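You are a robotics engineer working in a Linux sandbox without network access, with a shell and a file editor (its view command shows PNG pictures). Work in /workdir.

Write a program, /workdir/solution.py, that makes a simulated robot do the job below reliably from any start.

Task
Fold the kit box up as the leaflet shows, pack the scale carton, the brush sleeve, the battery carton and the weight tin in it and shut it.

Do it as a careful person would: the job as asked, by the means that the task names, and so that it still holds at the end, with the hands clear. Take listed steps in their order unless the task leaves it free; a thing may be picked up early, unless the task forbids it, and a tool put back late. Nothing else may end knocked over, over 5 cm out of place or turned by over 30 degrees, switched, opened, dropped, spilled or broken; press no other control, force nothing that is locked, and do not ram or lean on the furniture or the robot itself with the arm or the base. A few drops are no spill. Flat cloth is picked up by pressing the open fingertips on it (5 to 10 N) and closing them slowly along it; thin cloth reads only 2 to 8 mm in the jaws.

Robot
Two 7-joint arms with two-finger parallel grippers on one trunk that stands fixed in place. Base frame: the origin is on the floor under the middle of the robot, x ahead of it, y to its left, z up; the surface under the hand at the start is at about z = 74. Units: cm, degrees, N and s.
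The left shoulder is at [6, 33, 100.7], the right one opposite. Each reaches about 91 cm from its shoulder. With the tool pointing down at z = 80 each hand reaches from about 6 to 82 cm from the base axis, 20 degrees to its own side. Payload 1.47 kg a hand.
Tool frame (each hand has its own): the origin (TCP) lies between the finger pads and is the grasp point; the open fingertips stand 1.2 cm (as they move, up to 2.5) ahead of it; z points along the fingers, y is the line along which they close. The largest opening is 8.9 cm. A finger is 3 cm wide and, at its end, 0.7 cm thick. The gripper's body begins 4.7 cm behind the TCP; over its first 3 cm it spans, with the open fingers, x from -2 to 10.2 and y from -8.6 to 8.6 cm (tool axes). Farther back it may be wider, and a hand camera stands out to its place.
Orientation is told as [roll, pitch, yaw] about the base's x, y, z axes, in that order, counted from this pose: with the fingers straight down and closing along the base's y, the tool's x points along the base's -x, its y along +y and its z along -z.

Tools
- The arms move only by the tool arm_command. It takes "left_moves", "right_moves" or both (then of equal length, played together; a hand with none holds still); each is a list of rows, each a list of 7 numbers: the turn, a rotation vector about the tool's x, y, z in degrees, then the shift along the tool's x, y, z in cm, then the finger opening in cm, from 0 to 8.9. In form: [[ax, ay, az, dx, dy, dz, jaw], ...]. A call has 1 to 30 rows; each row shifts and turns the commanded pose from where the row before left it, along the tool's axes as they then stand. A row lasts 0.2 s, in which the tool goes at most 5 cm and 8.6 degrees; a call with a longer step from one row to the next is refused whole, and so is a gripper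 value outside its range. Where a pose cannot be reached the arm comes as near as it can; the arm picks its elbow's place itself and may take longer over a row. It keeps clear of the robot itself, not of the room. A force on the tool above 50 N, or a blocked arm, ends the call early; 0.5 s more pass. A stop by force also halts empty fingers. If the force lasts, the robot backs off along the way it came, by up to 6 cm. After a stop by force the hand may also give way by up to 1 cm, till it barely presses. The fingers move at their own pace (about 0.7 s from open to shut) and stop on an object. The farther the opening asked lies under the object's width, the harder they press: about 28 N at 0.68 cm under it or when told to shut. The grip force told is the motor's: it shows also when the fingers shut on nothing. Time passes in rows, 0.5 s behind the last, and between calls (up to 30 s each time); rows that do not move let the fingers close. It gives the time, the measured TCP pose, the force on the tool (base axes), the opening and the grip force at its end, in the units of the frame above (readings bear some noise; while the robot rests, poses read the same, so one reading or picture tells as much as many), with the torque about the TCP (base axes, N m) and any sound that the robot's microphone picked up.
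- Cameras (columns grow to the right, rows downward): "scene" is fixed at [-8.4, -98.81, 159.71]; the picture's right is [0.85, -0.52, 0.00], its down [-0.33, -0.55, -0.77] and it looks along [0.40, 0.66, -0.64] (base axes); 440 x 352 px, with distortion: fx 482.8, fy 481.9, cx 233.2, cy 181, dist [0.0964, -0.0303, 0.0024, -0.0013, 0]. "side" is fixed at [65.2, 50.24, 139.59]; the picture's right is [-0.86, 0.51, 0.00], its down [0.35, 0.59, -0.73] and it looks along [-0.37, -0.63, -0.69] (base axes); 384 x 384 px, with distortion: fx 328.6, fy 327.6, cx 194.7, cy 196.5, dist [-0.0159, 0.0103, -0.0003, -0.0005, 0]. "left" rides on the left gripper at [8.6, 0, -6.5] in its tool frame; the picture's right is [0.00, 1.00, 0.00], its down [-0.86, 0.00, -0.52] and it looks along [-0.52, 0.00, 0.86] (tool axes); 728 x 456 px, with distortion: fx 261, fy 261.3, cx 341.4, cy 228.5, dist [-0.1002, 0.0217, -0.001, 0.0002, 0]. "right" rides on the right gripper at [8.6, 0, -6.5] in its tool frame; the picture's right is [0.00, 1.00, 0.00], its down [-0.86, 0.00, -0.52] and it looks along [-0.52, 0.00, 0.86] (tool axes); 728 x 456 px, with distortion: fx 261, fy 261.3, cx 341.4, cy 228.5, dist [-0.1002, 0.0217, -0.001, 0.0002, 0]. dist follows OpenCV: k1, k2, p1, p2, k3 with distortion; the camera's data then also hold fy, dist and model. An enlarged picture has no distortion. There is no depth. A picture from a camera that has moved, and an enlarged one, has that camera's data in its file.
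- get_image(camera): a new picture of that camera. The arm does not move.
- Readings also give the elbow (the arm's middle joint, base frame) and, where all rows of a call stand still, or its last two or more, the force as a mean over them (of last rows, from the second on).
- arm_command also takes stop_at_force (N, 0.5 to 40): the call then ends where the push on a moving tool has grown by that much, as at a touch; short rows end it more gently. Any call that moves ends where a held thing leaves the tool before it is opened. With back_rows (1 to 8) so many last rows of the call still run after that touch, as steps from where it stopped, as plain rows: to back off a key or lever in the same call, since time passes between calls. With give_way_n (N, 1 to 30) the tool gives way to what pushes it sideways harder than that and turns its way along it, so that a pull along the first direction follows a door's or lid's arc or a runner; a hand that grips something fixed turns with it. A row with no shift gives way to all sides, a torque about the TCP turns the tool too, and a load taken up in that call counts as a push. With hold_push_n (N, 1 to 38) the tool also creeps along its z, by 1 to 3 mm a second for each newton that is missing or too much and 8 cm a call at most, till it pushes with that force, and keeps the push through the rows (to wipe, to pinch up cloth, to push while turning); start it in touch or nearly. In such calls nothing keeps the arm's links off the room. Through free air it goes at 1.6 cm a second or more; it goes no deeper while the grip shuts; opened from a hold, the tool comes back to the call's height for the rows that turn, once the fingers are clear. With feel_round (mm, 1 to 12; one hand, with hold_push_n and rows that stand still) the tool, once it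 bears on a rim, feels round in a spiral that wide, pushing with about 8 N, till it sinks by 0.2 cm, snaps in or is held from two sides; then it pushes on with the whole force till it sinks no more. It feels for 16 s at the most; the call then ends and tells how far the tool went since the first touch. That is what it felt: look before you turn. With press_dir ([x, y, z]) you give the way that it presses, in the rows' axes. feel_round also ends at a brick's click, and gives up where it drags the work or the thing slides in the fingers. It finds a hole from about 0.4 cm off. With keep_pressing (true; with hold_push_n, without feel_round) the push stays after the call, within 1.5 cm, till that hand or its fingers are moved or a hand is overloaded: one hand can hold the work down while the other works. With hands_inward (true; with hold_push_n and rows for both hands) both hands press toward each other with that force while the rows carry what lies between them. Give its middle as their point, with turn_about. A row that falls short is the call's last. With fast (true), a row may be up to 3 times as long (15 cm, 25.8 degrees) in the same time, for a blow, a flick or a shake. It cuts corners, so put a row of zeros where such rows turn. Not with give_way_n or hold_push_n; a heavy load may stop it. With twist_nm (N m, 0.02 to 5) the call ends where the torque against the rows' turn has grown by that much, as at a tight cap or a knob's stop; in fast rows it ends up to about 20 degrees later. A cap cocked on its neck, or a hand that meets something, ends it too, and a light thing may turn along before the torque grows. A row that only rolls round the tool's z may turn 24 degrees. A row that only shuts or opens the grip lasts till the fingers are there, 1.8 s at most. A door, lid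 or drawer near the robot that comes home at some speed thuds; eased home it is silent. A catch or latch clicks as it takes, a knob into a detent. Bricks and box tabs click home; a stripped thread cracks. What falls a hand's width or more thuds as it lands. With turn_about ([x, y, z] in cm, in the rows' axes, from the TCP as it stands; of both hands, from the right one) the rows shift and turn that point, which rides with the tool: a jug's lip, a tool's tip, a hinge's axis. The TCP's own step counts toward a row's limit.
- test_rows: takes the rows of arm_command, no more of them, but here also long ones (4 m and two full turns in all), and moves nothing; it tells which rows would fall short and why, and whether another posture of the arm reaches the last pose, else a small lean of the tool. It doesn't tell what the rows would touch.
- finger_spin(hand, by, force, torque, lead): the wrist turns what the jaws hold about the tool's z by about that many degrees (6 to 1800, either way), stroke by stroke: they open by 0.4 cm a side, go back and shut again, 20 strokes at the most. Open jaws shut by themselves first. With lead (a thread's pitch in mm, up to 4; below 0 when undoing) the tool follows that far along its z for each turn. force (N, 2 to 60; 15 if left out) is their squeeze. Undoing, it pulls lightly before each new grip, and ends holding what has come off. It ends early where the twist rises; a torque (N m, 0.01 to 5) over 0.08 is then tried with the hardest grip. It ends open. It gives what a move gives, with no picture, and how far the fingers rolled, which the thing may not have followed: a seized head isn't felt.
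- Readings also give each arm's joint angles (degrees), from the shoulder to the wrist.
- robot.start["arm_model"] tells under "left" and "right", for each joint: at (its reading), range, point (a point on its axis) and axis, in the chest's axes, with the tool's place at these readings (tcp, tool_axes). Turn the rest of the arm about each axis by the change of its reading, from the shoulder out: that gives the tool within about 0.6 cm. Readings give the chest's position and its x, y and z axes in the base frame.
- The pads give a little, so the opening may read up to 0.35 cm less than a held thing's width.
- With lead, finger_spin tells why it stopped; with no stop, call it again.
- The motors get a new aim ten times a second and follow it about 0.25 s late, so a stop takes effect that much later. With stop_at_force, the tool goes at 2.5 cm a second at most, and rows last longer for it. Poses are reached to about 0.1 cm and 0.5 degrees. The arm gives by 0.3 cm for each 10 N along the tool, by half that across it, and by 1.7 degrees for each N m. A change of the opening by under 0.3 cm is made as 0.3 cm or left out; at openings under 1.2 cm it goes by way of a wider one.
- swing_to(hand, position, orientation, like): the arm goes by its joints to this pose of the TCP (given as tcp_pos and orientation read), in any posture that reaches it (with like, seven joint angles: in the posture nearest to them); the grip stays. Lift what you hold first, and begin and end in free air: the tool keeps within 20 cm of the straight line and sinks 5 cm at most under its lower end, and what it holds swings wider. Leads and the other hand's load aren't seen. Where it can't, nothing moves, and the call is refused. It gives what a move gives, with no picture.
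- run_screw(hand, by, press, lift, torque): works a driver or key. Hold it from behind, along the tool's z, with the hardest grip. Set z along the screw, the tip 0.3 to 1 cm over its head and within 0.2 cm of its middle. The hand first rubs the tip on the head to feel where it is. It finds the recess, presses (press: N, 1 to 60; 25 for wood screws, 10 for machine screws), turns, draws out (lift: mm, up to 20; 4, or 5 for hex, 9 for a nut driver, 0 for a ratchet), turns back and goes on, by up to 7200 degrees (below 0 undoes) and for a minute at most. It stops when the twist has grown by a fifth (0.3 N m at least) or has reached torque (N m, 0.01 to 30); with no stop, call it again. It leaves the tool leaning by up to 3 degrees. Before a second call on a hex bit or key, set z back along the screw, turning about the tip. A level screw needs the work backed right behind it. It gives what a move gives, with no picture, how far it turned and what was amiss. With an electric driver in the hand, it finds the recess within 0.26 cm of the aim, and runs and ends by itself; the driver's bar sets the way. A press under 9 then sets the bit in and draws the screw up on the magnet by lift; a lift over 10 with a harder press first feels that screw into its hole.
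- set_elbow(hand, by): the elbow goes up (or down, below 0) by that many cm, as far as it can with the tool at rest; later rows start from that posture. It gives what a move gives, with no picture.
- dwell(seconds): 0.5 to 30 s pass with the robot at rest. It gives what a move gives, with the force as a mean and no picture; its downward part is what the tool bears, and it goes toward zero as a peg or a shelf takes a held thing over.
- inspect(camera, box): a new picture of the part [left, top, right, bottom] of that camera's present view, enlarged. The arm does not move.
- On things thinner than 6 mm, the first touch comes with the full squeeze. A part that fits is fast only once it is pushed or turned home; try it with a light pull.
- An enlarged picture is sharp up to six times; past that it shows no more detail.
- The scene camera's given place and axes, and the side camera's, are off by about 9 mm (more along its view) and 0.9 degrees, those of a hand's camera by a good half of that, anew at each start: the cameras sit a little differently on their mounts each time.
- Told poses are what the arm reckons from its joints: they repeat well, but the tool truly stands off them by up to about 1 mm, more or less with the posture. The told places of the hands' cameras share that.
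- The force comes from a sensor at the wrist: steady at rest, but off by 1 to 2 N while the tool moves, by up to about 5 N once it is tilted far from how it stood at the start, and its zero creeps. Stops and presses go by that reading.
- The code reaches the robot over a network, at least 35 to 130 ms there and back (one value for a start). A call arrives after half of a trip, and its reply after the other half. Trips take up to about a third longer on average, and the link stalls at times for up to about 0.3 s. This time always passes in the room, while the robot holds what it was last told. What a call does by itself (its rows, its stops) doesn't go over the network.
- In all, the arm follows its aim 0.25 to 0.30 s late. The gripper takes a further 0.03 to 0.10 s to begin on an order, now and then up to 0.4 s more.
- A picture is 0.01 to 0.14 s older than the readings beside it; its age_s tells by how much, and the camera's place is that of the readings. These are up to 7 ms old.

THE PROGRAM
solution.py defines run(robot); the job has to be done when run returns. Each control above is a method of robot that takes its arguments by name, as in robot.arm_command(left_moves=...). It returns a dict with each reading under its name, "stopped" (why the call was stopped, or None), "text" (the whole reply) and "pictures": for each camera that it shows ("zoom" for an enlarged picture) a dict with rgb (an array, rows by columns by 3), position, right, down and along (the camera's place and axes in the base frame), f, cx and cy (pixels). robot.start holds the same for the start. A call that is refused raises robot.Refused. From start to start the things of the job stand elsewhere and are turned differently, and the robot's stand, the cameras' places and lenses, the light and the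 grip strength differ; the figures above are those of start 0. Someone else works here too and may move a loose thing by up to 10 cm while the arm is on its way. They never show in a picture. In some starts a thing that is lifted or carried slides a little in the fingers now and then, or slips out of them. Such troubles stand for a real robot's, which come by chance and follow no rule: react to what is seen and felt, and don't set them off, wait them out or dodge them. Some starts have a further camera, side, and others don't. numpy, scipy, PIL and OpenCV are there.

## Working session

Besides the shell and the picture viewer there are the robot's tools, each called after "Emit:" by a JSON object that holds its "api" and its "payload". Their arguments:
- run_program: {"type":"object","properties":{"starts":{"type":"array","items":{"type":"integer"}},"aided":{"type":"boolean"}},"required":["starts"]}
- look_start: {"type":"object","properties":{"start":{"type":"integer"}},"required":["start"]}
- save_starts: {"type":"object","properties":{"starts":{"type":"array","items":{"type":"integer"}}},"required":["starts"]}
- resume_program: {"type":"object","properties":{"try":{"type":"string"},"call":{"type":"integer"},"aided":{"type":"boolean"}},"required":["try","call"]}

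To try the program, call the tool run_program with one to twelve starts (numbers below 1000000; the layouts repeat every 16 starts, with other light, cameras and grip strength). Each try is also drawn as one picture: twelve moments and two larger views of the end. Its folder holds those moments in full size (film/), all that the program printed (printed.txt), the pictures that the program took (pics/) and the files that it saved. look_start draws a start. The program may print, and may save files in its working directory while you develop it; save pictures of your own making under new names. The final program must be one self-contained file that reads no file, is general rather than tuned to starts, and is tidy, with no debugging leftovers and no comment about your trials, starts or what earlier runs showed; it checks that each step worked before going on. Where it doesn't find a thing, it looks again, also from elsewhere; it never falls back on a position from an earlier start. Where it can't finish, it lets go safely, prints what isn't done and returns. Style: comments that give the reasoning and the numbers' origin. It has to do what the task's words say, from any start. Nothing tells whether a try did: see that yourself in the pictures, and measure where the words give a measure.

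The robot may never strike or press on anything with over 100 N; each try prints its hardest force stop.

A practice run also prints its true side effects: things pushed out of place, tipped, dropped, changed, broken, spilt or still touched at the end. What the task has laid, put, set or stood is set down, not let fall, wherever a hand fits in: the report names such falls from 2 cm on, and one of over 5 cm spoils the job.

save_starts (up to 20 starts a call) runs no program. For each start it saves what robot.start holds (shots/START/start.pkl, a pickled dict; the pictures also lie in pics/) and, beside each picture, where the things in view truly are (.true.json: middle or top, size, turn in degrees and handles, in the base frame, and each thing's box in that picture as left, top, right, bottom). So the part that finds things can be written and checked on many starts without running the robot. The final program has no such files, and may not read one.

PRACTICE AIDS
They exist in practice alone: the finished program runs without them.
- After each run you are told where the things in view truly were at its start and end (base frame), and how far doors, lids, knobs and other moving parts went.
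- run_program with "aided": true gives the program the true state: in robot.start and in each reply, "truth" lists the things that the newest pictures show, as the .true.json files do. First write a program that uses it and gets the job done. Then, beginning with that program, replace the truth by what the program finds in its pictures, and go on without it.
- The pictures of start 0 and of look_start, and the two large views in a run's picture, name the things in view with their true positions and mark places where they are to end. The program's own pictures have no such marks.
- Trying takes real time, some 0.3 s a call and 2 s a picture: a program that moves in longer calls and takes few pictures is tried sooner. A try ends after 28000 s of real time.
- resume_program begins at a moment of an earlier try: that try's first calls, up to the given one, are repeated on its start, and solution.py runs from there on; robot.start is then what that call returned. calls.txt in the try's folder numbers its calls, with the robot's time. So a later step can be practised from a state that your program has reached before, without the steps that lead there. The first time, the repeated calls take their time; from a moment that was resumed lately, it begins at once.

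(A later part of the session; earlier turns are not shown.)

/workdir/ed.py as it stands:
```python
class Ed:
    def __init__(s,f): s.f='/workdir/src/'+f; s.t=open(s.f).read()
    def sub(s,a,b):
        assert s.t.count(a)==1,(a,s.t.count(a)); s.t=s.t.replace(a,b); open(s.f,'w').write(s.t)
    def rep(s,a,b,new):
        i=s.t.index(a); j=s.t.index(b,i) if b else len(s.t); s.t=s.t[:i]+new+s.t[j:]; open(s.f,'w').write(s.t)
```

```bash
cd /workdir; wc -l src/*.py dev.py ed.py mk2.sh; cat src/a_geom.py src/b_robot.py src/c_box.py
```

```text
   98 src/a_geom.py
  151 src/b_robot.py
   73 src/c_box.py
  219 src/d1_view.py
  108 src/d2_things.py
  103 src/d3_eyes.py
  429 src/e_steps.py
  144 src/f_pack.py
   76 dev.py
    6 ed.py
    2 mk2.sh
 1409 total
"""Fold the kit box, pack the four goods and shut it.

Units are cm, degrees and N. Most poses are given in the box's frame: its origin is on the table
under the middle of the box's floor, v points to the front wall (the robot's left once the blank
lies straight) and u to the far side wall (away from the robot).
"""
import re
from functools import partial

import cv2
import numpy as np
from scipy.ndimage import gaussian_filter1d
from scipy.optimize import least_squares, minimize
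from scipy.spatial import ConvexHull
from scipy.spatial.transform import Rotation
from scipy.special import expit, softmax

TABLE = 74.0
CARD = 0.3
U, V, UP = np.eye(3)


class Failed(Exception):
    """A step did not work and cannot be put right."""


# ---------------------------------------------------------------------------------- geometry

def vec(*a):
    return np.array(a, float)


def norm(v):
    return np.linalg.norm(v, axis=-1)


def unit(v):
    return v / np.maximum(norm(v), 1e-9)[..., None]


def sin(a):
    return np.sin(np.radians(a))


def cos(a):
    return np.cos(np.radians(a))


def rot(axis, degrees):
    return Rotation.from_rotvec(unit(axis) * np.radians(degrees)).as_matrix()


def heading(v):
    return np.degrees(np.arctan2(v[1], v[0]))


def rising(e, angle):
    """The level direction e, raised by an angle."""
    return e * cos(angle) + UP * sin(angle)


def sweep(start, end, step):
    """Evenly spaced values from start to end, both included."""
    return np.linspace(start, end, int(np.ceil(abs(end - start) / step)) + 1)


def tool(camera, lean_to=U, lean=0.0):
    """Tool axes: fingers down, camera on the given side, then the wrist leant toward lean_to."""
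    return rot(np.cross(UP, lean_to), lean) @ np.stack([camera, np.cross(-UP, camera), -UP], 1)


def tip_ahead(jaw):
    """How far the fingertips stand ahead of the TCP: they swing on links 5.5 long."""
    return np.sqrt(5.5 ** 2 - (jaw / 2 - 0.9) ** 2) - 2.99


def tip_points(jaw, fingers=(-1, 1)):
    """Fingertips in tool axes: pads 3.2 x 0.6 with round corners, and a bar behind each."""
    z = tip_ahead(jaw)
    pads = [(s * (1.2 + 0.4 * sin(a)), f * (jaw / 2 + t), z - 0.4 + 0.4 * cos(a))
            for f in fingers for s in (-1, 1) for t in (0, 0.6) for a in (0, 22, 45, 68, 90)]
    return np.array(pads + [(s * 0.8, f * (jaw / 2 + 1.3), z - 0.8)
                            for f in fingers for s in (-1, 1)])


def foremost(points, direction, softness=0.12):
    """Where a set of points first meets a plane that it moves toward; smooth as it turns."""
    depth = points @ direction
    weight = np.exp((depth - depth.max()) / softness)
    middle = weight @ points / weight.sum()
    return middle + direction * (depth.max() - middle @ direction)


def touching(point, normal, axes):
    """The pose in which the shut fingertips touch a surface at this point."""
    return point - foremost(tip_points(0) @ axes.T, -normal), axes, 0.0


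# -------------------------------------------------------------------------------------- arms

class Link:
    """The robot, its latest readings and its two hands."""

    def __init__(self, robot):
        self.robot, self.reading, self.heard = robot, robot.start, ''
        self.left, self.right = Hand(self, 'left', 1), Hand(self, 'right', -1)

    def call(self, control, **arguments):
        try:
            reply = getattr(self.robot, control)(**arguments)
        except self.robot.Refused as error:
            raise Failed(f'the robot refuses a call: {error}') from error
        if 'left_tcp_pos' in reply:
            self.reading = reply
        self.heard += str(reply.get('heard') or '')
        return reply

    def dwell(self, seconds):
        self.call('dwell', seconds=seconds)

    def play(self, paths, step=4.0, may_stop=False, **options):
        """Take hands through their lists of (position, axes, opening); tell what stopped them."""
        poses = {hand: [(*hand.aim, hand.jaw)] for hand in paths}
        for goals in zip(*paths.values()):
            legs = [(poses[hand], *poses[hand][-1], *goal) for hand, goal in zip(paths, goals)]
            turns = [Rotation.from_matrix(r0.T @ r1).as_rotvec() for _, _, r0, _, _, r1, _ in legs]
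            longest = max(norm(p1 - p0) for _, p0, _, _, p1, _, _ in legs)
            count = max(1, int(np.ceil(max(longest / step, np.degrees(norm(turns).max()) / 8) - 1e-6)))
            for (out, p0, r0, j0, p1, _, j1), turn in zip(legs, turns):
                out += [(p0 + (p1 - p0) * t, r0 @ Rotation.from_rotvec(turn * t).as_matrix(),
                         j0 if j1 is None else j1) for t in np.arange(1, count + 1) / count]
        done, total = 0, len(next(iter(poses.values()))) - 1
        while done < total:
            end = min(done + 30, total)
            moves = {hand.name + '_moves': [
                [*map(float, Rotation.from_matrix(r0.T @ r1).as_rotvec(degrees=True)),
                 *map(float, r0.T @ (p1 - p0)), float(jaw)]
                for (p0, r0, _), (p1, r1, jaw) in zip(poses[hand][done:end], poses[hand][done + 1:])]
                for hand in paths}
            reply = self.call('arm_command', **moves, **options)
            stopped = reply['stopped']
            short = [key for key in reply if 'out of reach' in key]
            for hand in paths:
                hand.aim, hand.jaw = poses[hand][end][:2], poses[hand][end][2]
                if stopped or short or 'hold_push_n' in options:
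                    hand.aim = hand.pose
            if short:
                raise Failed(short[0])
            if stopped and 'left the tool' in stopped and not may_stop:
                # Card that slips off the empty fingers reads as a lost load: just go on.
                rest = done + int(re.search(r'row (\d+)', stopped).group(1))
                return self.play({hand: poses[hand][rest:] for hand in paths}, step, **options)
            if stopped and not (may_stop or 'stop_at_force' in options):
                raise Failed(stopped)
            if stopped:
                return stopped
            done = end
        return None


class Hand:
    def __init__(self, link, name, side):
        self.link, self.name, self.side = link, name, side
        self.aim, self.jaw = self.pose, float(np.clip(self.width, 0, 8.9))
        self.mount = np.zeros(6)    # the camera's error: shift and turn in its own axes

    @property
    def pose(self):
        reading = self.link.reading
        turn = Rotation.from_euler('xyz', reading[self.name + '_orientation'], degrees=True)
        return vec(*reading[self.name + '_tcp_pos']), turn.as_matrix() @ tool(-U)

    @property
    def force(self):
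        return vec(*self.link.reading[self.name + '_force'])

    @property
    def width(self):
        return self.link.reading[self.name + '_grip_width']

    def follow(self, path, **options):
        return self.link.play({self: path}, **options)

    def move(self, position, axes=None, jaw=None, **options):
        return self.follow([(position, self.aim[1] if axes is None else axes, jaw)], **options)

    def shift(self, by, **options):
        return self.move(self.aim[0] + by, **options)

    def grip(self, jaw):
        self.move(self.aim[0], jaw=jaw, may_stop=True)

    def pinch_card(self):
        """Shut the fingers; tell whether they hold one layer of card."""
        self.grip(0.0)
        if CARD / 2 < self.width < 2 * CARD:
            return True
        self.grip(4.0)
        return False

    def pushing(self, force, direction=-UP):
        """The options for a call that keeps up a push along a direction of the base frame."""
        return dict(hold_push_n=force, press_dir=[float(x) for x in self.aim[1].T @ direction])

    def press(self, force, rows, **options):
        """Press down where the hand stands."""
        return self.follow([(*self.aim, None)] * rows, **self.pushing(force), **options)

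    def come_off(self, by):
        """Leave a contact. A push leaves the robot's aim off the tool, so take it up anew."""
        self.shift(by, may_stop=True)
        self.aim = self.pose

    def withdraw(self):
        """Back out of whatever the hand was doing, and up over everything on the table."""
        self.come_off(self.aim[1][:, 2] * -3)
        self.come_off(UP * max(TABLE + 22 - self.aim[0][2], 0))

    def travel(self, position, axes, jaw=None):
        """A move through free air. The last joint ends where the camera points at the shoulder,
        so the hand rolls the other way round."""
        def split(p, r):
            axis = np.cross(-UP, r[:, 2])
            lean = unit(axis) * np.arctan2(norm(axis), -r[2, 2])
            stop = heading(vec(6, 33 * self.side, 0) - p) % 360
            return lean, stop + (heading(Rotation.from_rotvec(-lean).apply(r[:, 0])) - stop) % 360

        start = self.aim[0]
        (lean0, roll0), (lean1, roll1) = split(*self.aim), split(position, axes)
        turn = abs(roll1 - roll0) + np.degrees(norm(lean1 - lean0))
        path = [(start + (position - start) * t,
                 Rotation.from_rotvec(lean0 + (lean1 - lean0) * t).as_matrix()
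                 @ tool(rot(UP, roll0 + (roll1 - roll0) * t) @ U), jaw)
                for t in sweep(0, 1, 1 / max(1, norm(position - start) / 3.5, turn / 7.9))[1:]]
        self.follow(path)
        self.aim = self.pose    # small errors add up from call to call: free air shows them
        self.move(position, axes)

    def home(self):
        """Take up the plain posture, elbow over the shoulder, from which all later moves start."""
        try:
            self.move(vec(40, self.aim[0][1], 106), jaw=8.9)
        except Failed:
            pass    # a joint at its end: the swing frees it
        self.link.call('swing_to', hand=self.name, position=[40, 33 * self.side, 104],
                       orientation=[0, 0, 180], like=[0, -25, 0, 128, 0, 77, 0])
        self.aim = self.pose


# ----------------------------------------------------------------------------- the box's model

def mirrored(*half):
    return [*half, *[(-u, v) for u, v in reversed(half)]]


# Each panel of the flat blank, measured from pictures: what it hangs on, and its outline, whose
# last and first corner are the ends of its crease.
PANELS = {
    'floor': (None, mirrored((9.65, -7.65), (9.65, 7.65))),
    'front wall': ('floor', mirrored((9.75, 7.65), (9.75, 12.98))),
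    'wall top': ('front wall', mirrored((9.6, 12.98), (9.6, 13.67))),
    'inner wall': ('wall top', mirrored((9.3, 13.67), (9.05, 18.87))),
    'back wall': ('floor', mirrored((9.75, -7.63), (9.75, -12.93))),
    'lid': ('back wall', mirrored((9.15, -12.93), (9.15, -27.2))),
    'flap': ('lid', mirrored((8.5, -27.2), (7.4, -31.7))),
}
SIDES = {'near': -1, 'far': 1}
for where, s in SIDES.items():
    PANELS[where + ' side'] = 'floor', [(s * 9.65, -7.33), (s * 15, -7.33), (s * 15, 7.33), (s * 9.65, 7.33)]
    PANELS[where + ' wing'] = 'lid', [(s * u, v) for u, v in (
        (9.15, -13.4), (11.3, -14.9), (12.75, -16.5), (13.5, -18.5), (13.5, -24.8), (9.15, -26.5))]
    for end, t in (('front', 1), ('back', -1)):
        PANELS[f'{where} {end} ear'] = where + ' side', [(s * u, t * v) for u, v in (
            (9.9, 7.33), (9.9, 13.25), (13.85, 13.25), (14.85, 11.3), (14.85, 7.33))]


def crease_of(name):
    """A point of a panel's crease, the direction in which the panel leaves it, and its length."""
    outline = np.array([(*corner, CARD / 2) for corner in PANELS[name][1]])
    middle, along = (outline[0] + outline[-1]) / 2, unit(outline[0] - outline[-1])
    out = np.cross(along, UP)
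    out *= np.sign(out @ (outline.mean(0) - middle))
    return middle, out, ((outline - middle) @ out).max()


CREASES = {name: crease_of(name) for name in PANELS if name != 'floor'}


class Box:
    """Where the box stands (x, y, yaw) and how far each of its creases is folded."""

    def __init__(self, pose):
        self.pose = vec(*pose)
        self.angles = dict.fromkeys(CREASES, 0.0)

    @property
    def axes(self):
        return rot(UP, self.pose[2])

    def at(self, *point):
        point = point[0] if len(point) == 1 else vec(*point)
        return vec(*self.pose[:2], TABLE) + point @ self.axes.T

    def local(self, point):
        return (point - self.at(0, 0, 0)) @ self.axes

    def put(self, position, axes, jaw=None):
        return self.at(position), self.axes @ axes, jaw

    def path(self, poses):
        return [self.put(*pose) for pose in poses]

    def folded(self, name, changed={}):
        """The turn and shift that take a panel from the flat blank to where it stands."""
        if name == 'floor':
            return np.eye(3), np.zeros(3)
        turn, shift = self.folded(PANELS[name][0], changed)
        point, out, _ = CREASES[name]
        own = rot(np.cross(out, UP), changed.get(name, self.angles[name]))
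        return turn @ own, shift + turn @ (point - own @ point)
```

```bash
cd /workdir; cat src/e_steps.py
```

```text
# ------------------------------------------------------------------------------------ the job

def front_point(front, top, inner, along, u=0.0):
    """A point on the inner wall, along cm from its crease, for these three crease angles."""
    return (vec(u, 7.65, CARD / 2) + 5.33 * rising(V, front) + 0.69 * rising(V, front + top)
            + along * rising(V, front + top + inner))


def lid_point(back, lid, along, u=0.0):
    """A point on the lid, along cm from its crease, for these two crease angles."""
    return vec(u, -7.63, CARD / 2) + 5.3 * rising(-V, back) + along * rising(-V, back + lid)


def behind(hinge, out, length, angle, radius, axes):
    """The pose in which a shut finger's back lies against the outer face of a raised panel.
    Up to 90 degrees the panel's edge rides on the finger; beyond, the fingertip presses the face."""
    along, normal = rising(out, angle), rising(out, angle - 90)
    finger = -np.sign(axes[:, 1] @ out)
    if angle <= 90:
        edge = hinge + along * length + normal * CARD / 2
        overlap = min(edge[2] - 0.2, np.interp(angle, [40, 90], [2.4, length - radius + 0.8]))
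        edge -= out * np.interp(angle, [15, 30, 60, 90], [0, 0.3, 0.3, 0])
        return edge - axes @ vec(0, finger * 1.3, tip_ahead(0) - overlap), axes, 0.0
    tip = foremost(tip_points(0, [finger]) @ axes.T, -normal)
    return hinge + along * radius + normal * CARD / 2 - tip, axes, 0.0


def behind_lid(angle):
    """The finger's pose behind the lid; the angle is the back wall's and the lid's together."""
    lid = max(angle - 90, min(12, angle / 5))
    axes = tool(U, -V, np.interp(angle, [60, 160], [0, 30]))
    return behind(lid_point(angle - lid, lid, 0, -3.5), -V, 14.4, angle,
                  np.interp(angle, [90, 170], [12.6, 10.5]), axes)


class Folder(Eyes):
    """The steps of the leaflet. Each begins with a look and raises Failed if it did not work."""

    def attempt(self, hand, step, *arguments):
        """Do a step; if it fails, take the hand back and try again."""
        for _ in range(2):
            try:
                return step(*arguments)
            except Failed as error:
                print('Trying again:', error)
                hand.withdraw()
        return step(*arguments)

    # ---- holding and moving the box

    def hold(self, hand, point, axes):
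        """Pin the box with shut fingers. The hand keeps pressing while the other one works."""
        box = self.box
        self.look(hand, (0, point[1] / 2, 22), U)
        position, _, _ = touching(point, UP, axes)
        hand.travel(*box.put(position + UP * 9, axes, 0.0))
        if hand.move(box.at(position + UP * 0.7), stop_at_force=8):
            raise Failed('the finger meets something above the place where it is to hold the box')
        hand.press(35, 10, keep_pressing=True)
        # A leaning arm yields askew and would drag the box: give way, at about 20 N a cm.
        hand.follow([(hand.aim[0] + hand.force * vec(1, 1, 0) / 20, hand.aim[1], None)] * 4,
                    keep_pressing=True, **hand.pushing(35))
        if hand.force[2] < 20 or box.local(hand.pose[0])[2] < position[2] - 1.5:
            raise Failed('the finger misses the box')

    def let_go(self, hand):
        hand.press(1, 3)
        hand.come_off(UP * 2)
        hand.shift(UP * 11)

    def slide_blank(self, goal):
        """Press the flat blank with both hands and slide it to a pose."""
        box, link = self.box, self.link
        spots = {self.right: vec(0, -17, CARD + tip_ahead(0)), self.left: vec(0, 10, CARD + tip_ahead(0))}
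        for hand, spot in spots.items():
            hand.travel(*box.put(spot + UP * 12, tool(V * hand.side), 0.0))
        before = box.pose
        if not self.track(self.view(self.right)) or norm(box.pose[:2] - before[:2]) > 1.5:
            return      # it has been moved meanwhile
        link.play({hand: [(box.at(spot + UP * 0.4), hand.aim[1], None)] for hand, spot in spots.items()})
        link.play({hand: [(*hand.aim, None)] * 6 for hand in spots}, hold_push_n=12)
        change, middle = goal - box.pose, box.at(0, 0, 0)
        parts = sweep(0, 1, 0.5 / max(norm(change[:2]), abs(change[2]) * 0.3, 0.5))[1:]
        link.play({hand: [(middle + vec(*change[:2], 0) * t + rot(UP, change[2] * t) @ (hand.aim[0] - middle),
                           rot(UP, change[2] * t) @ hand.aim[1], None) for t in parts]
                   for hand in spots}, hold_push_n=12)
        link.play({hand: [(hand.aim[0] + UP * z, hand.aim[1], None) for z in (1, 14)] for hand in spots})
        for hand in spots:
            hand.aim = hand.pose
        box.pose = goal.copy()

    def place_blank(self):
        """Lay the blank straight, with room for a finger all round it. The far side wall's edge is
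        15 from the middle and a hand behind it needs 6 more; the inner wall's is at 19.15."""
        self.survey()
        foot, slope = self.leaflet
        y = self.board_edge(foot - 21) - 19.15 - 2.5
        goal = vec(foot + slope * (y - 5) - 21, y, 0)
        for _ in range(6):
            if norm(self.box.pose[:2] - goal[:2]) < 1 and abs(self.box.pose[2]) < 3:
                return
            self.slide_blank(goal)
            self.left.travel(*self.box.put(vec(0, 24, 22), tool(V)))
            self.look(self.right, (0, -10, 24), -V)
        raise Failed('the blank does not slide to its place')

    # ---- raising a panel that lies flat

    def stroke(self, hand, edge, out, radius, camera, force, angles):
        """Set one pad on the table by a panel's edge, push against the edge and rise along an arc:
        friction takes the edge up. Tell through how many of the angles it stayed on the pad."""
        box, jaw, gap = self.box, 4.0, 0.6
        axes = tool(camera, out, 6)
        pad = axes @ vec(0, np.sign(axes[:, 1] @ out) * jaw / 2, tip_ahead(jaw))
        start = edge + out * gap - pad
        hand.travel(*box.put(start + UP * 6, axes, jaw))
        hand.move(box.at(start + UP * 0.35))
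        free = hand.force
        hand.press(6, 4, may_stop=True)
        hand.shift(box.axes @ -out * (gap + 0.1 + force / 16), step=0.12, may_stop=True, **hand.pushing(6))
        kept = 0
        for a0, a1 in zip([0, *angles], angles):
            centre = hand.aim[0] - box.axes @ rising(out, a0) * radius
            arc = np.linspace(a0, a1, min(int(radius * (a1 - a0) / 8), 30))
            hand.follow([(centre + box.axes @ rising(out, a) * radius, hand.aim[1], None) for a in arc],
                        may_stop=True, **hand.pushing(force, box.axes @ -out))
            if norm(hand.force - free) < 1.3:
                break
            kept += 1
        hand.shift(box.axes @ out * ((start - box.local(hand.aim[0])) @ out), step=0.7, may_stop=True)
        hand.come_off(UP)
        return kept

    def lift(self, hand, name, hinge, length, camera, place, first_radius=None):
        """Bend a flat panel up so far that it stays off the table and a finger fits behind it.
        Flat card takes 13 N to start; once its edge is off the table, 5 N carry it further."""
        out = CREASES[name][1]
        edge = hinge * vec(1, 1, 0) + out * length
        for _ in range(4):
            started = self.stroke(hand, edge, out, first_radius or length, camera, 13, [25, 40])
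            self.look(hand, place, camera)
            if started:
                raised = self.stroke(hand, edge, out, length, camera, 5, [35, 62]) == 2
                self.box.angles[name] = 27 if raised else 15
                self.look(hand, place, camera)
                if raised:
                    return
        raise Failed(f'the {name} does not come off the table')

    def push_over(self, hand, hinge, out, length, camera, angle, trail):
        """Push a raised panel over with the back of a shut finger and hold it there a while."""
        def at(a):
            axes = tool(camera, out, np.interp(a, [90, 150], [0, trail]))
            return behind(hinge, out, length, a, length - 0.9, axes)

        box = self.box
        start, axes, _ = at(15)
        start = start + out * 0.8
        hand.travel(*box.put(start + UP * 7, axes, 0.0))
        hand.move(box.at(start), step=2)
        hand.follow(box.path(map(at, sweep(15, 90, 5))))
        hand.follow(box.path(map(at, sweep(95, angle, 5))), stop_at_force=25)
        self.link.dwell(12)
        # Going back down along the arc would hook the finger's bar on the panel's edge.
        hand.follow(box.path(map(at, sweep(angle - 12, 95, 8))))
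        hand.shift(box.axes @ out * 2, step=0.7)
        hand.shift(UP * 6)

    def fold_flat_panel(self, name, across, camera, angle, wanted, place, trail=0):
        """Card springs back to about two thirds of what it is folded beyond 14 degrees, if it is
        held for 10 s. So fold a panel well past where it is wanted, and measure where it rests."""
        hand, box = self.right, self.box
        point, out, length = CREASES[name]
        self.look(hand, place, camera)
        if box.angles[name] < 45:
            self.lift(hand, name, point + across, length, camera, place)
        for extra in (0, 6):
            self.push_over(hand, point + across, out, length, camera, angle + extra, trail)
            box.angles[name] = wanted
            self.look(hand, place, camera, {name: (25, 115)})
            if box.angles[name] > wanted - 7:
                break
        if box.angles[name] < wanted - 18:
            raise Failed(f'the {name} does not stay up')

    # ---- ears

    def sweep_ear(self, hand, side, end, angle):
        """Swing an ear in with the fingertip just over the floor; a higher push tips the side wall."""
        hinge, inward, outward = vec(side * 9.65, end * 7.33, 0), -U * side, V * end

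        def at(a, clear=0.0):
            along, ahead = outward * cos(a) + inward * sin(a), inward * cos(a) - outward * sin(a)
            # The wrist trails; in front it also leans to the left, or the far ear is out of reach.
            lean = -ahead * 10 + V * (end > 0) * 15 * max(cos(a), 0)
            axes = tool(outward, lean, norm(lean))
            points = tip_points(0) @ axes.T
            tip = foremost(points * vec(1, 1, 0), ahead) + UP * points[:, 2].min()
            return hinge + along * 4.3 - ahead * CARD / 2 - inward * clear + UP * 0.65 - tip, axes, 0.0

        box = self.box
        start, axes, _ = at(0, 2.4)
        hand.travel(*box.put(start + UP * 9, axes, 0.0))
        if hand.move(box.at(start), stop_at_force=8):
            raise Failed('something is in the way beside an ear')
        hand.follow(box.path([at(0, 1.3), *map(at, sweep(0, angle, 10))]), step=1, stop_at_force=15)
        self.link.dwell(8)
        hand.follow(box.path(map(at, sweep(angle, 60, 15))), step=1.5)
        hand.shift(UP * 8)

    def fold_ear(self, hand, where, end, angle):
        side, toward = SIDES[where], 1 if end == 'front' else -1
        name, place = f'{where} {end} ear', (side * 6, toward * 8, 18)
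        self.look(hand, place, V * toward)
        self.sweep_ear(hand, side, toward, angle)
        self.box.angles[name] = 84
        self.look(hand, place, V * toward, {where + ' side': (65, 100), name: (20, 125)})
        if self.box.angles[name] < 65:
            raise Failed(f'the {name} does not stay in')

    # ---- front wall

    def crease_inner_wall(self):
        """Take the inner wall by its faces and turn it. A push on its face would bend only the
        crease of the wall top, and the wall would later jam edge-on against the floor."""
        hand, box = self.left, self.box

        def at(front, top, inner, jaw, along=5.2):
            return front_point(front, top, inner, along), tool(U, V, 90 - front - top - inner), jaw

        self.look(hand, (0, 12, 18), U)
        if box.angles['front wall'] < 20:
            # The first stroke bends the nearest creases, 5.9 from the edge, whatever its arc.
            self.lift(hand, 'front wall', vec(0, 7.65, CARD / 2), 11.22, U, (0, 12, 18), 5.9)
        position, axes = front_point(38, 0, 0, 6.4), tool(U, V, 45)
        hand.travel(*box.put(position - axes[:, 2] * 6 + UP * 2, axes, 8.0))
        hand.move(box.at(position), step=2)
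        hand.follow(box.path(at(44 + 8 * t, 0, 0, 7 - 5.5 * t, 6.2 - t) for t in sweep(0, 1, 0.2)))
        if not hand.pinch_card():
            box.angles['front wall'] = 15
            raise Failed('the inner wall is not between the fingers')
        hand.follow(box.path(at(np.interp(t, [0, 0.6], [52, 8]), 5 * t, 122 * t, 0.0)
                             for t in sweep(0.04, 1, 0.04)), stop_at_force=30)
        self.link.dwell(8)
        hand.follow(box.path(at(np.interp(t, [0.3, 1], [8, 55]), 5, np.interp(t, [0, 0.6], [122, 70]), 0.0)
                             for t in sweep(0.07, 1, 0.07)))
        self.link.dwell(3)
        hand.follow(box.path(at(a, 5, 70, 0.0) for a in (50, 45, 40, 35)))
        hand.grip(4.0)
        hand.shift(hand.aim[1][:, 2] * -6)
        box.angles.update({'front wall': 28, 'wall top': 7, 'inner wall': 65})

    def roll_front_wall(self):
        """Stand the front wall up with one finger and draw the inner wall down with the other."""
        hand, box = self.left, self.box

        def outer_tip(point, lean, jaw):
            # The hand works off the middle and leans outward, to leave room for the other hand.
            axes = tool(U, V, lean)
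            outer = np.sign(axes[:, 1] @ V)
            axes = axes @ rot(V, 12 * outer)
            return point + U * 3 - axes @ vec(0, outer * jaw / 2, tip_ahead(jaw)), axes, jaw

        def raising(a):
            height = np.interp(a, [22, 60], [4.2, 3.2])
            point = vec(0, 7.65, CARD / 2) + height * rising(V, a) + CARD / 2 * rising(V, a - 90)
            return outer_tip(point, np.interp(a, [40, 90], [48, 42]), 8.9)

        def closing(a):
            top = np.interp(a, [120, 180], [20, 55])
            inner = front_point(89, top, a - top, np.interp(a, [90, 180], [3.9, 3.2])) + CARD / 2 * rising(V, a)
            lean = np.interp(a, [50, 90, 130, 170], [48, 34, 16, 0])
            jaw = (7.8 - inner[1]) / cos(lean)
            return outer_tip(inner + jaw * rising(V, -lean), lean, jaw)

        self.look(hand, (0, 12, 18), U)
        position, axes, _ = raising(22)
        hand.travel(*box.put(position - axes[:, 2] * 6 + UP * 6, axes, 8.9))
        hand.follow(box.path([(position - axes[:, 2] * 4, axes), (position, axes)]), step=2)
        hand.follow(box.path(map(raising, sweep(30, 86, 4))))
        for angles in (sweep(45, 120, 5), sweep(125, 165, 5), (170, 175, 180, 180, 180)):
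            hand.follow(box.path(map(closing, angles)), step=1, stop_at_force=35)
        # The fold has to push the ears down, and they give way only slowly.
        for _ in range(12):
            if hand.width < 1.4:
                return
            self.link.dwell(5)
        hand.grip(6.0)
        raise Failed('the inner wall does not come down')

    def press_tabs_home(self):
        """Press the wall top down while the left hand keeps the double wall pinched."""
        hand, box = self.right, self.box
        position, axes, _ = touching(vec(-5.5, 7.2, 5.95), UP, tool(-V, -U, 35))
        hand.travel(*box.put(vec(-9, -6, 18), axes, 0.0))
        hand.follow(box.path((position + by, axes) for by in (vec(-1, -4, 4), UP * 2, UP * 0.3)), step=2)
        self.link.heard = ''
        for force in (10, 20, 25, 30, 35, 38, 38, 38):
            hand.press(force, 5)
            if self.link.heard.count('click') >= 2:
                break
        hand.come_off(UP * 2)
        hand.shift(box.axes @ vec(-4, 0, 4))
        hand.travel(*box.put(vec(-8, -30, 22), tool(-V)))
        if 'click' not in self.link.heard:
            raise Failed('the tabs do not click into their slots')
        box.angles.update({name: 90 for name in CREASES if 'side' in name or 'front' in name})
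        box.angles.update({'wall top': 83, 'inner wall': 97})

    def draw_tray(self):
        """Draw the tray by its front wall to the board, where the left hand reaches all of it."""
        hand, box = self.left, self.box
        hand.grip(0.5)
        way = self.board_edge(box.pose[0]) - 7.8 - 4 - box.pose[1]
        hand.shift(V * way, step=0.8)
        box.pose[1] += way
        hand.grip(4.0)
        hand.shift(UP * 9)

    # ---- back wall and lid

    def steady(self):
        self.attempt(self.left, self.hold, self.left, vec(3, 7.3, 5.65), tool(V, V, 25))

    def push_lid(self, start, end):
        hand, box = self.right, self.box
        position, axes, _ = behind_lid(start)
        position = position - V * 1.5
        hand.travel(*box.put(position + UP * 9, axes, 0.0))
        hand.move(box.at(position), step=2)
        hand.follow(box.path(map(behind_lid, sweep(start, end, 3))), step=1.5)

    def raise_back_wall(self):
        """Lift the lid by its flap until a finger fits under it, then push the wall upright."""
        hand, box = self.right, self.box

        def at(lid, flap, jaw, along=4.5):
            return lid_point(lid, 0, 14.27, -2) + along * rising(-V, flap), tool(U, V, flap - 90), jaw

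        self.look(hand, (0, -22, 22), U)
        position, axes, _ = at(0, 75, 6.0, 5.4)
        hand.travel(*box.put(position - axes[:, 2] * 6, axes, 6.0))
        hand.move(box.at(position), step=2)
        hand.follow(box.path([at(0, 75, 3.0, 4.9), at(0, 75, 1.5)]))
        if not hand.pinch_card():
            raise Failed('the flap is not between the fingers')
        hand.follow(box.path(at(a, 75 + 0.9 * a, 0.0) for a in sweep(3, 54, 3)))
        self.link.dwell(3)
        hand.follow(box.path(at(a, 72 + a, 0.0) for a in sweep(50, 26, 4)))
        hand.grip(4.0)
        hand.shift(hand.aim[1][:, 2] * -5)
        self.push_lid(12, 110)
        self.link.dwell(10)
        hand.follow(box.path(map(behind_lid, sweep(100, 40, 10))))
        hand.shift(UP * 6)
        box.angles.update({'back wall': 32, 'lid': 8})
        self.look(hand, (3, -18, 28), U, {'back wall': (0, 70)})
        hand.travel(*box.put(vec(-4, -32, 26), tool(U)))

    def shut(self):
        left, right, box = self.left, self.right, self.box

        def swing(start, end):
            if right.follow(box.path(map(behind_lid, sweep(start + 2, end, 2))), stop_at_force=15):
                raise Failed('the lid is blocked')

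        def tucking(v):
            axes = tool(V, V, 10)
            return box.put(vec(3, v, 6.15) - axes @ vec(-1.6, 0, tip_ahead(0)), axes, 0.0)

        self.steady()
        self.look(right, (0, -18, 28), U)
        self.push_lid(12, 100)
        swing(100, 124)
        left.press(1, 3)
        left.come_off(UP * 0.6)
        left.move(*tucking(11), step=1)
        swing(124, 156)
        left.move(*tucking(5.8), step=0.4)
        swing(156, 168)
        left.move(*tucking(10), step=1)
        left.shift(box.axes @ vec(0, 6, 8))
        swing(168, 180)
        self.link.dwell(10)
        right.shift(UP * 2, step=0.1)
        right.shift(UP * 10)
        box.angles.update({'back wall': 88, 'lid': 92, 'flap': 88})
        right.travel(*box.put(vec(-4, -32, 26), tool(U)))
        left.grip(8.9)
        self.look(left, (4, 0, 16), U)
        self.look(left, (0, 8, 16), V)

    # ---- the leaflet's steps in their order

    def fold_tray(self):
        left, right, box = self.left, self.right, self.box
        right.travel(*box.put(vec(-6, -30, 20), tool(-V)))
        self.attempt(left, self.hold, left, vec(0, 4, CARD), tool(-V, V, 45))
        for where, side in SIDES.items():
            self.attempt(right, self.fold_flat_panel, where + ' side', -3 * V, -V, 150, 84, (side * 11, -8, 18))
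        for where in ('far', 'near'):
            self.attempt(right, self.fold_ear, right, where, 'back', 148)
        self.let_go(left)
        left.travel(*box.put(vec(0, 26, 20), tool(V)))
        self.attempt(right, self.hold, right, vec(0, -5, CARD), tool(U, -V, 42))
        for where in ('far', 'near'):
            self.attempt(left, self.fold_ear, left, where, 'front', 140)
        self.attempt(left, self.crease_inner_wall)
        self.attempt(left, self.roll_front_wall)
        self.let_go(right)
        self.attempt(right, self.press_tabs_home)
        self.draw_tray()

    def fold_lid(self):
        """The wings and the flap are creased while the lid still lies on the table: there it can be
        held, and the raised flap is then the handle by which to lift it."""
        left, right, box = self.left, self.right, self.box
        self.attempt(left, self.hold, left, vec(0, -17, CARD), tool(U, V, 35))
        for where, side in SIDES.items():
            self.attempt(right, self.fold_flat_panel, where + ' wing', -2.5 * V, -V, 155, 89, (side * 10, -25, 18))
        # The flap is left short of square, so that it will rub on the front wall and keep the lid shut.
        self.attempt(right, self.fold_flat_panel, 'flap', -2 * U, U, 122, 71, (-3, -28, 18), 30)
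        right.travel(*box.put(vec(-6, -34, 22), tool(U)))
        self.let_go(left)
        self.steady()
        self.attempt(right, self.raise_back_wall)
        self.let_go(left)
```

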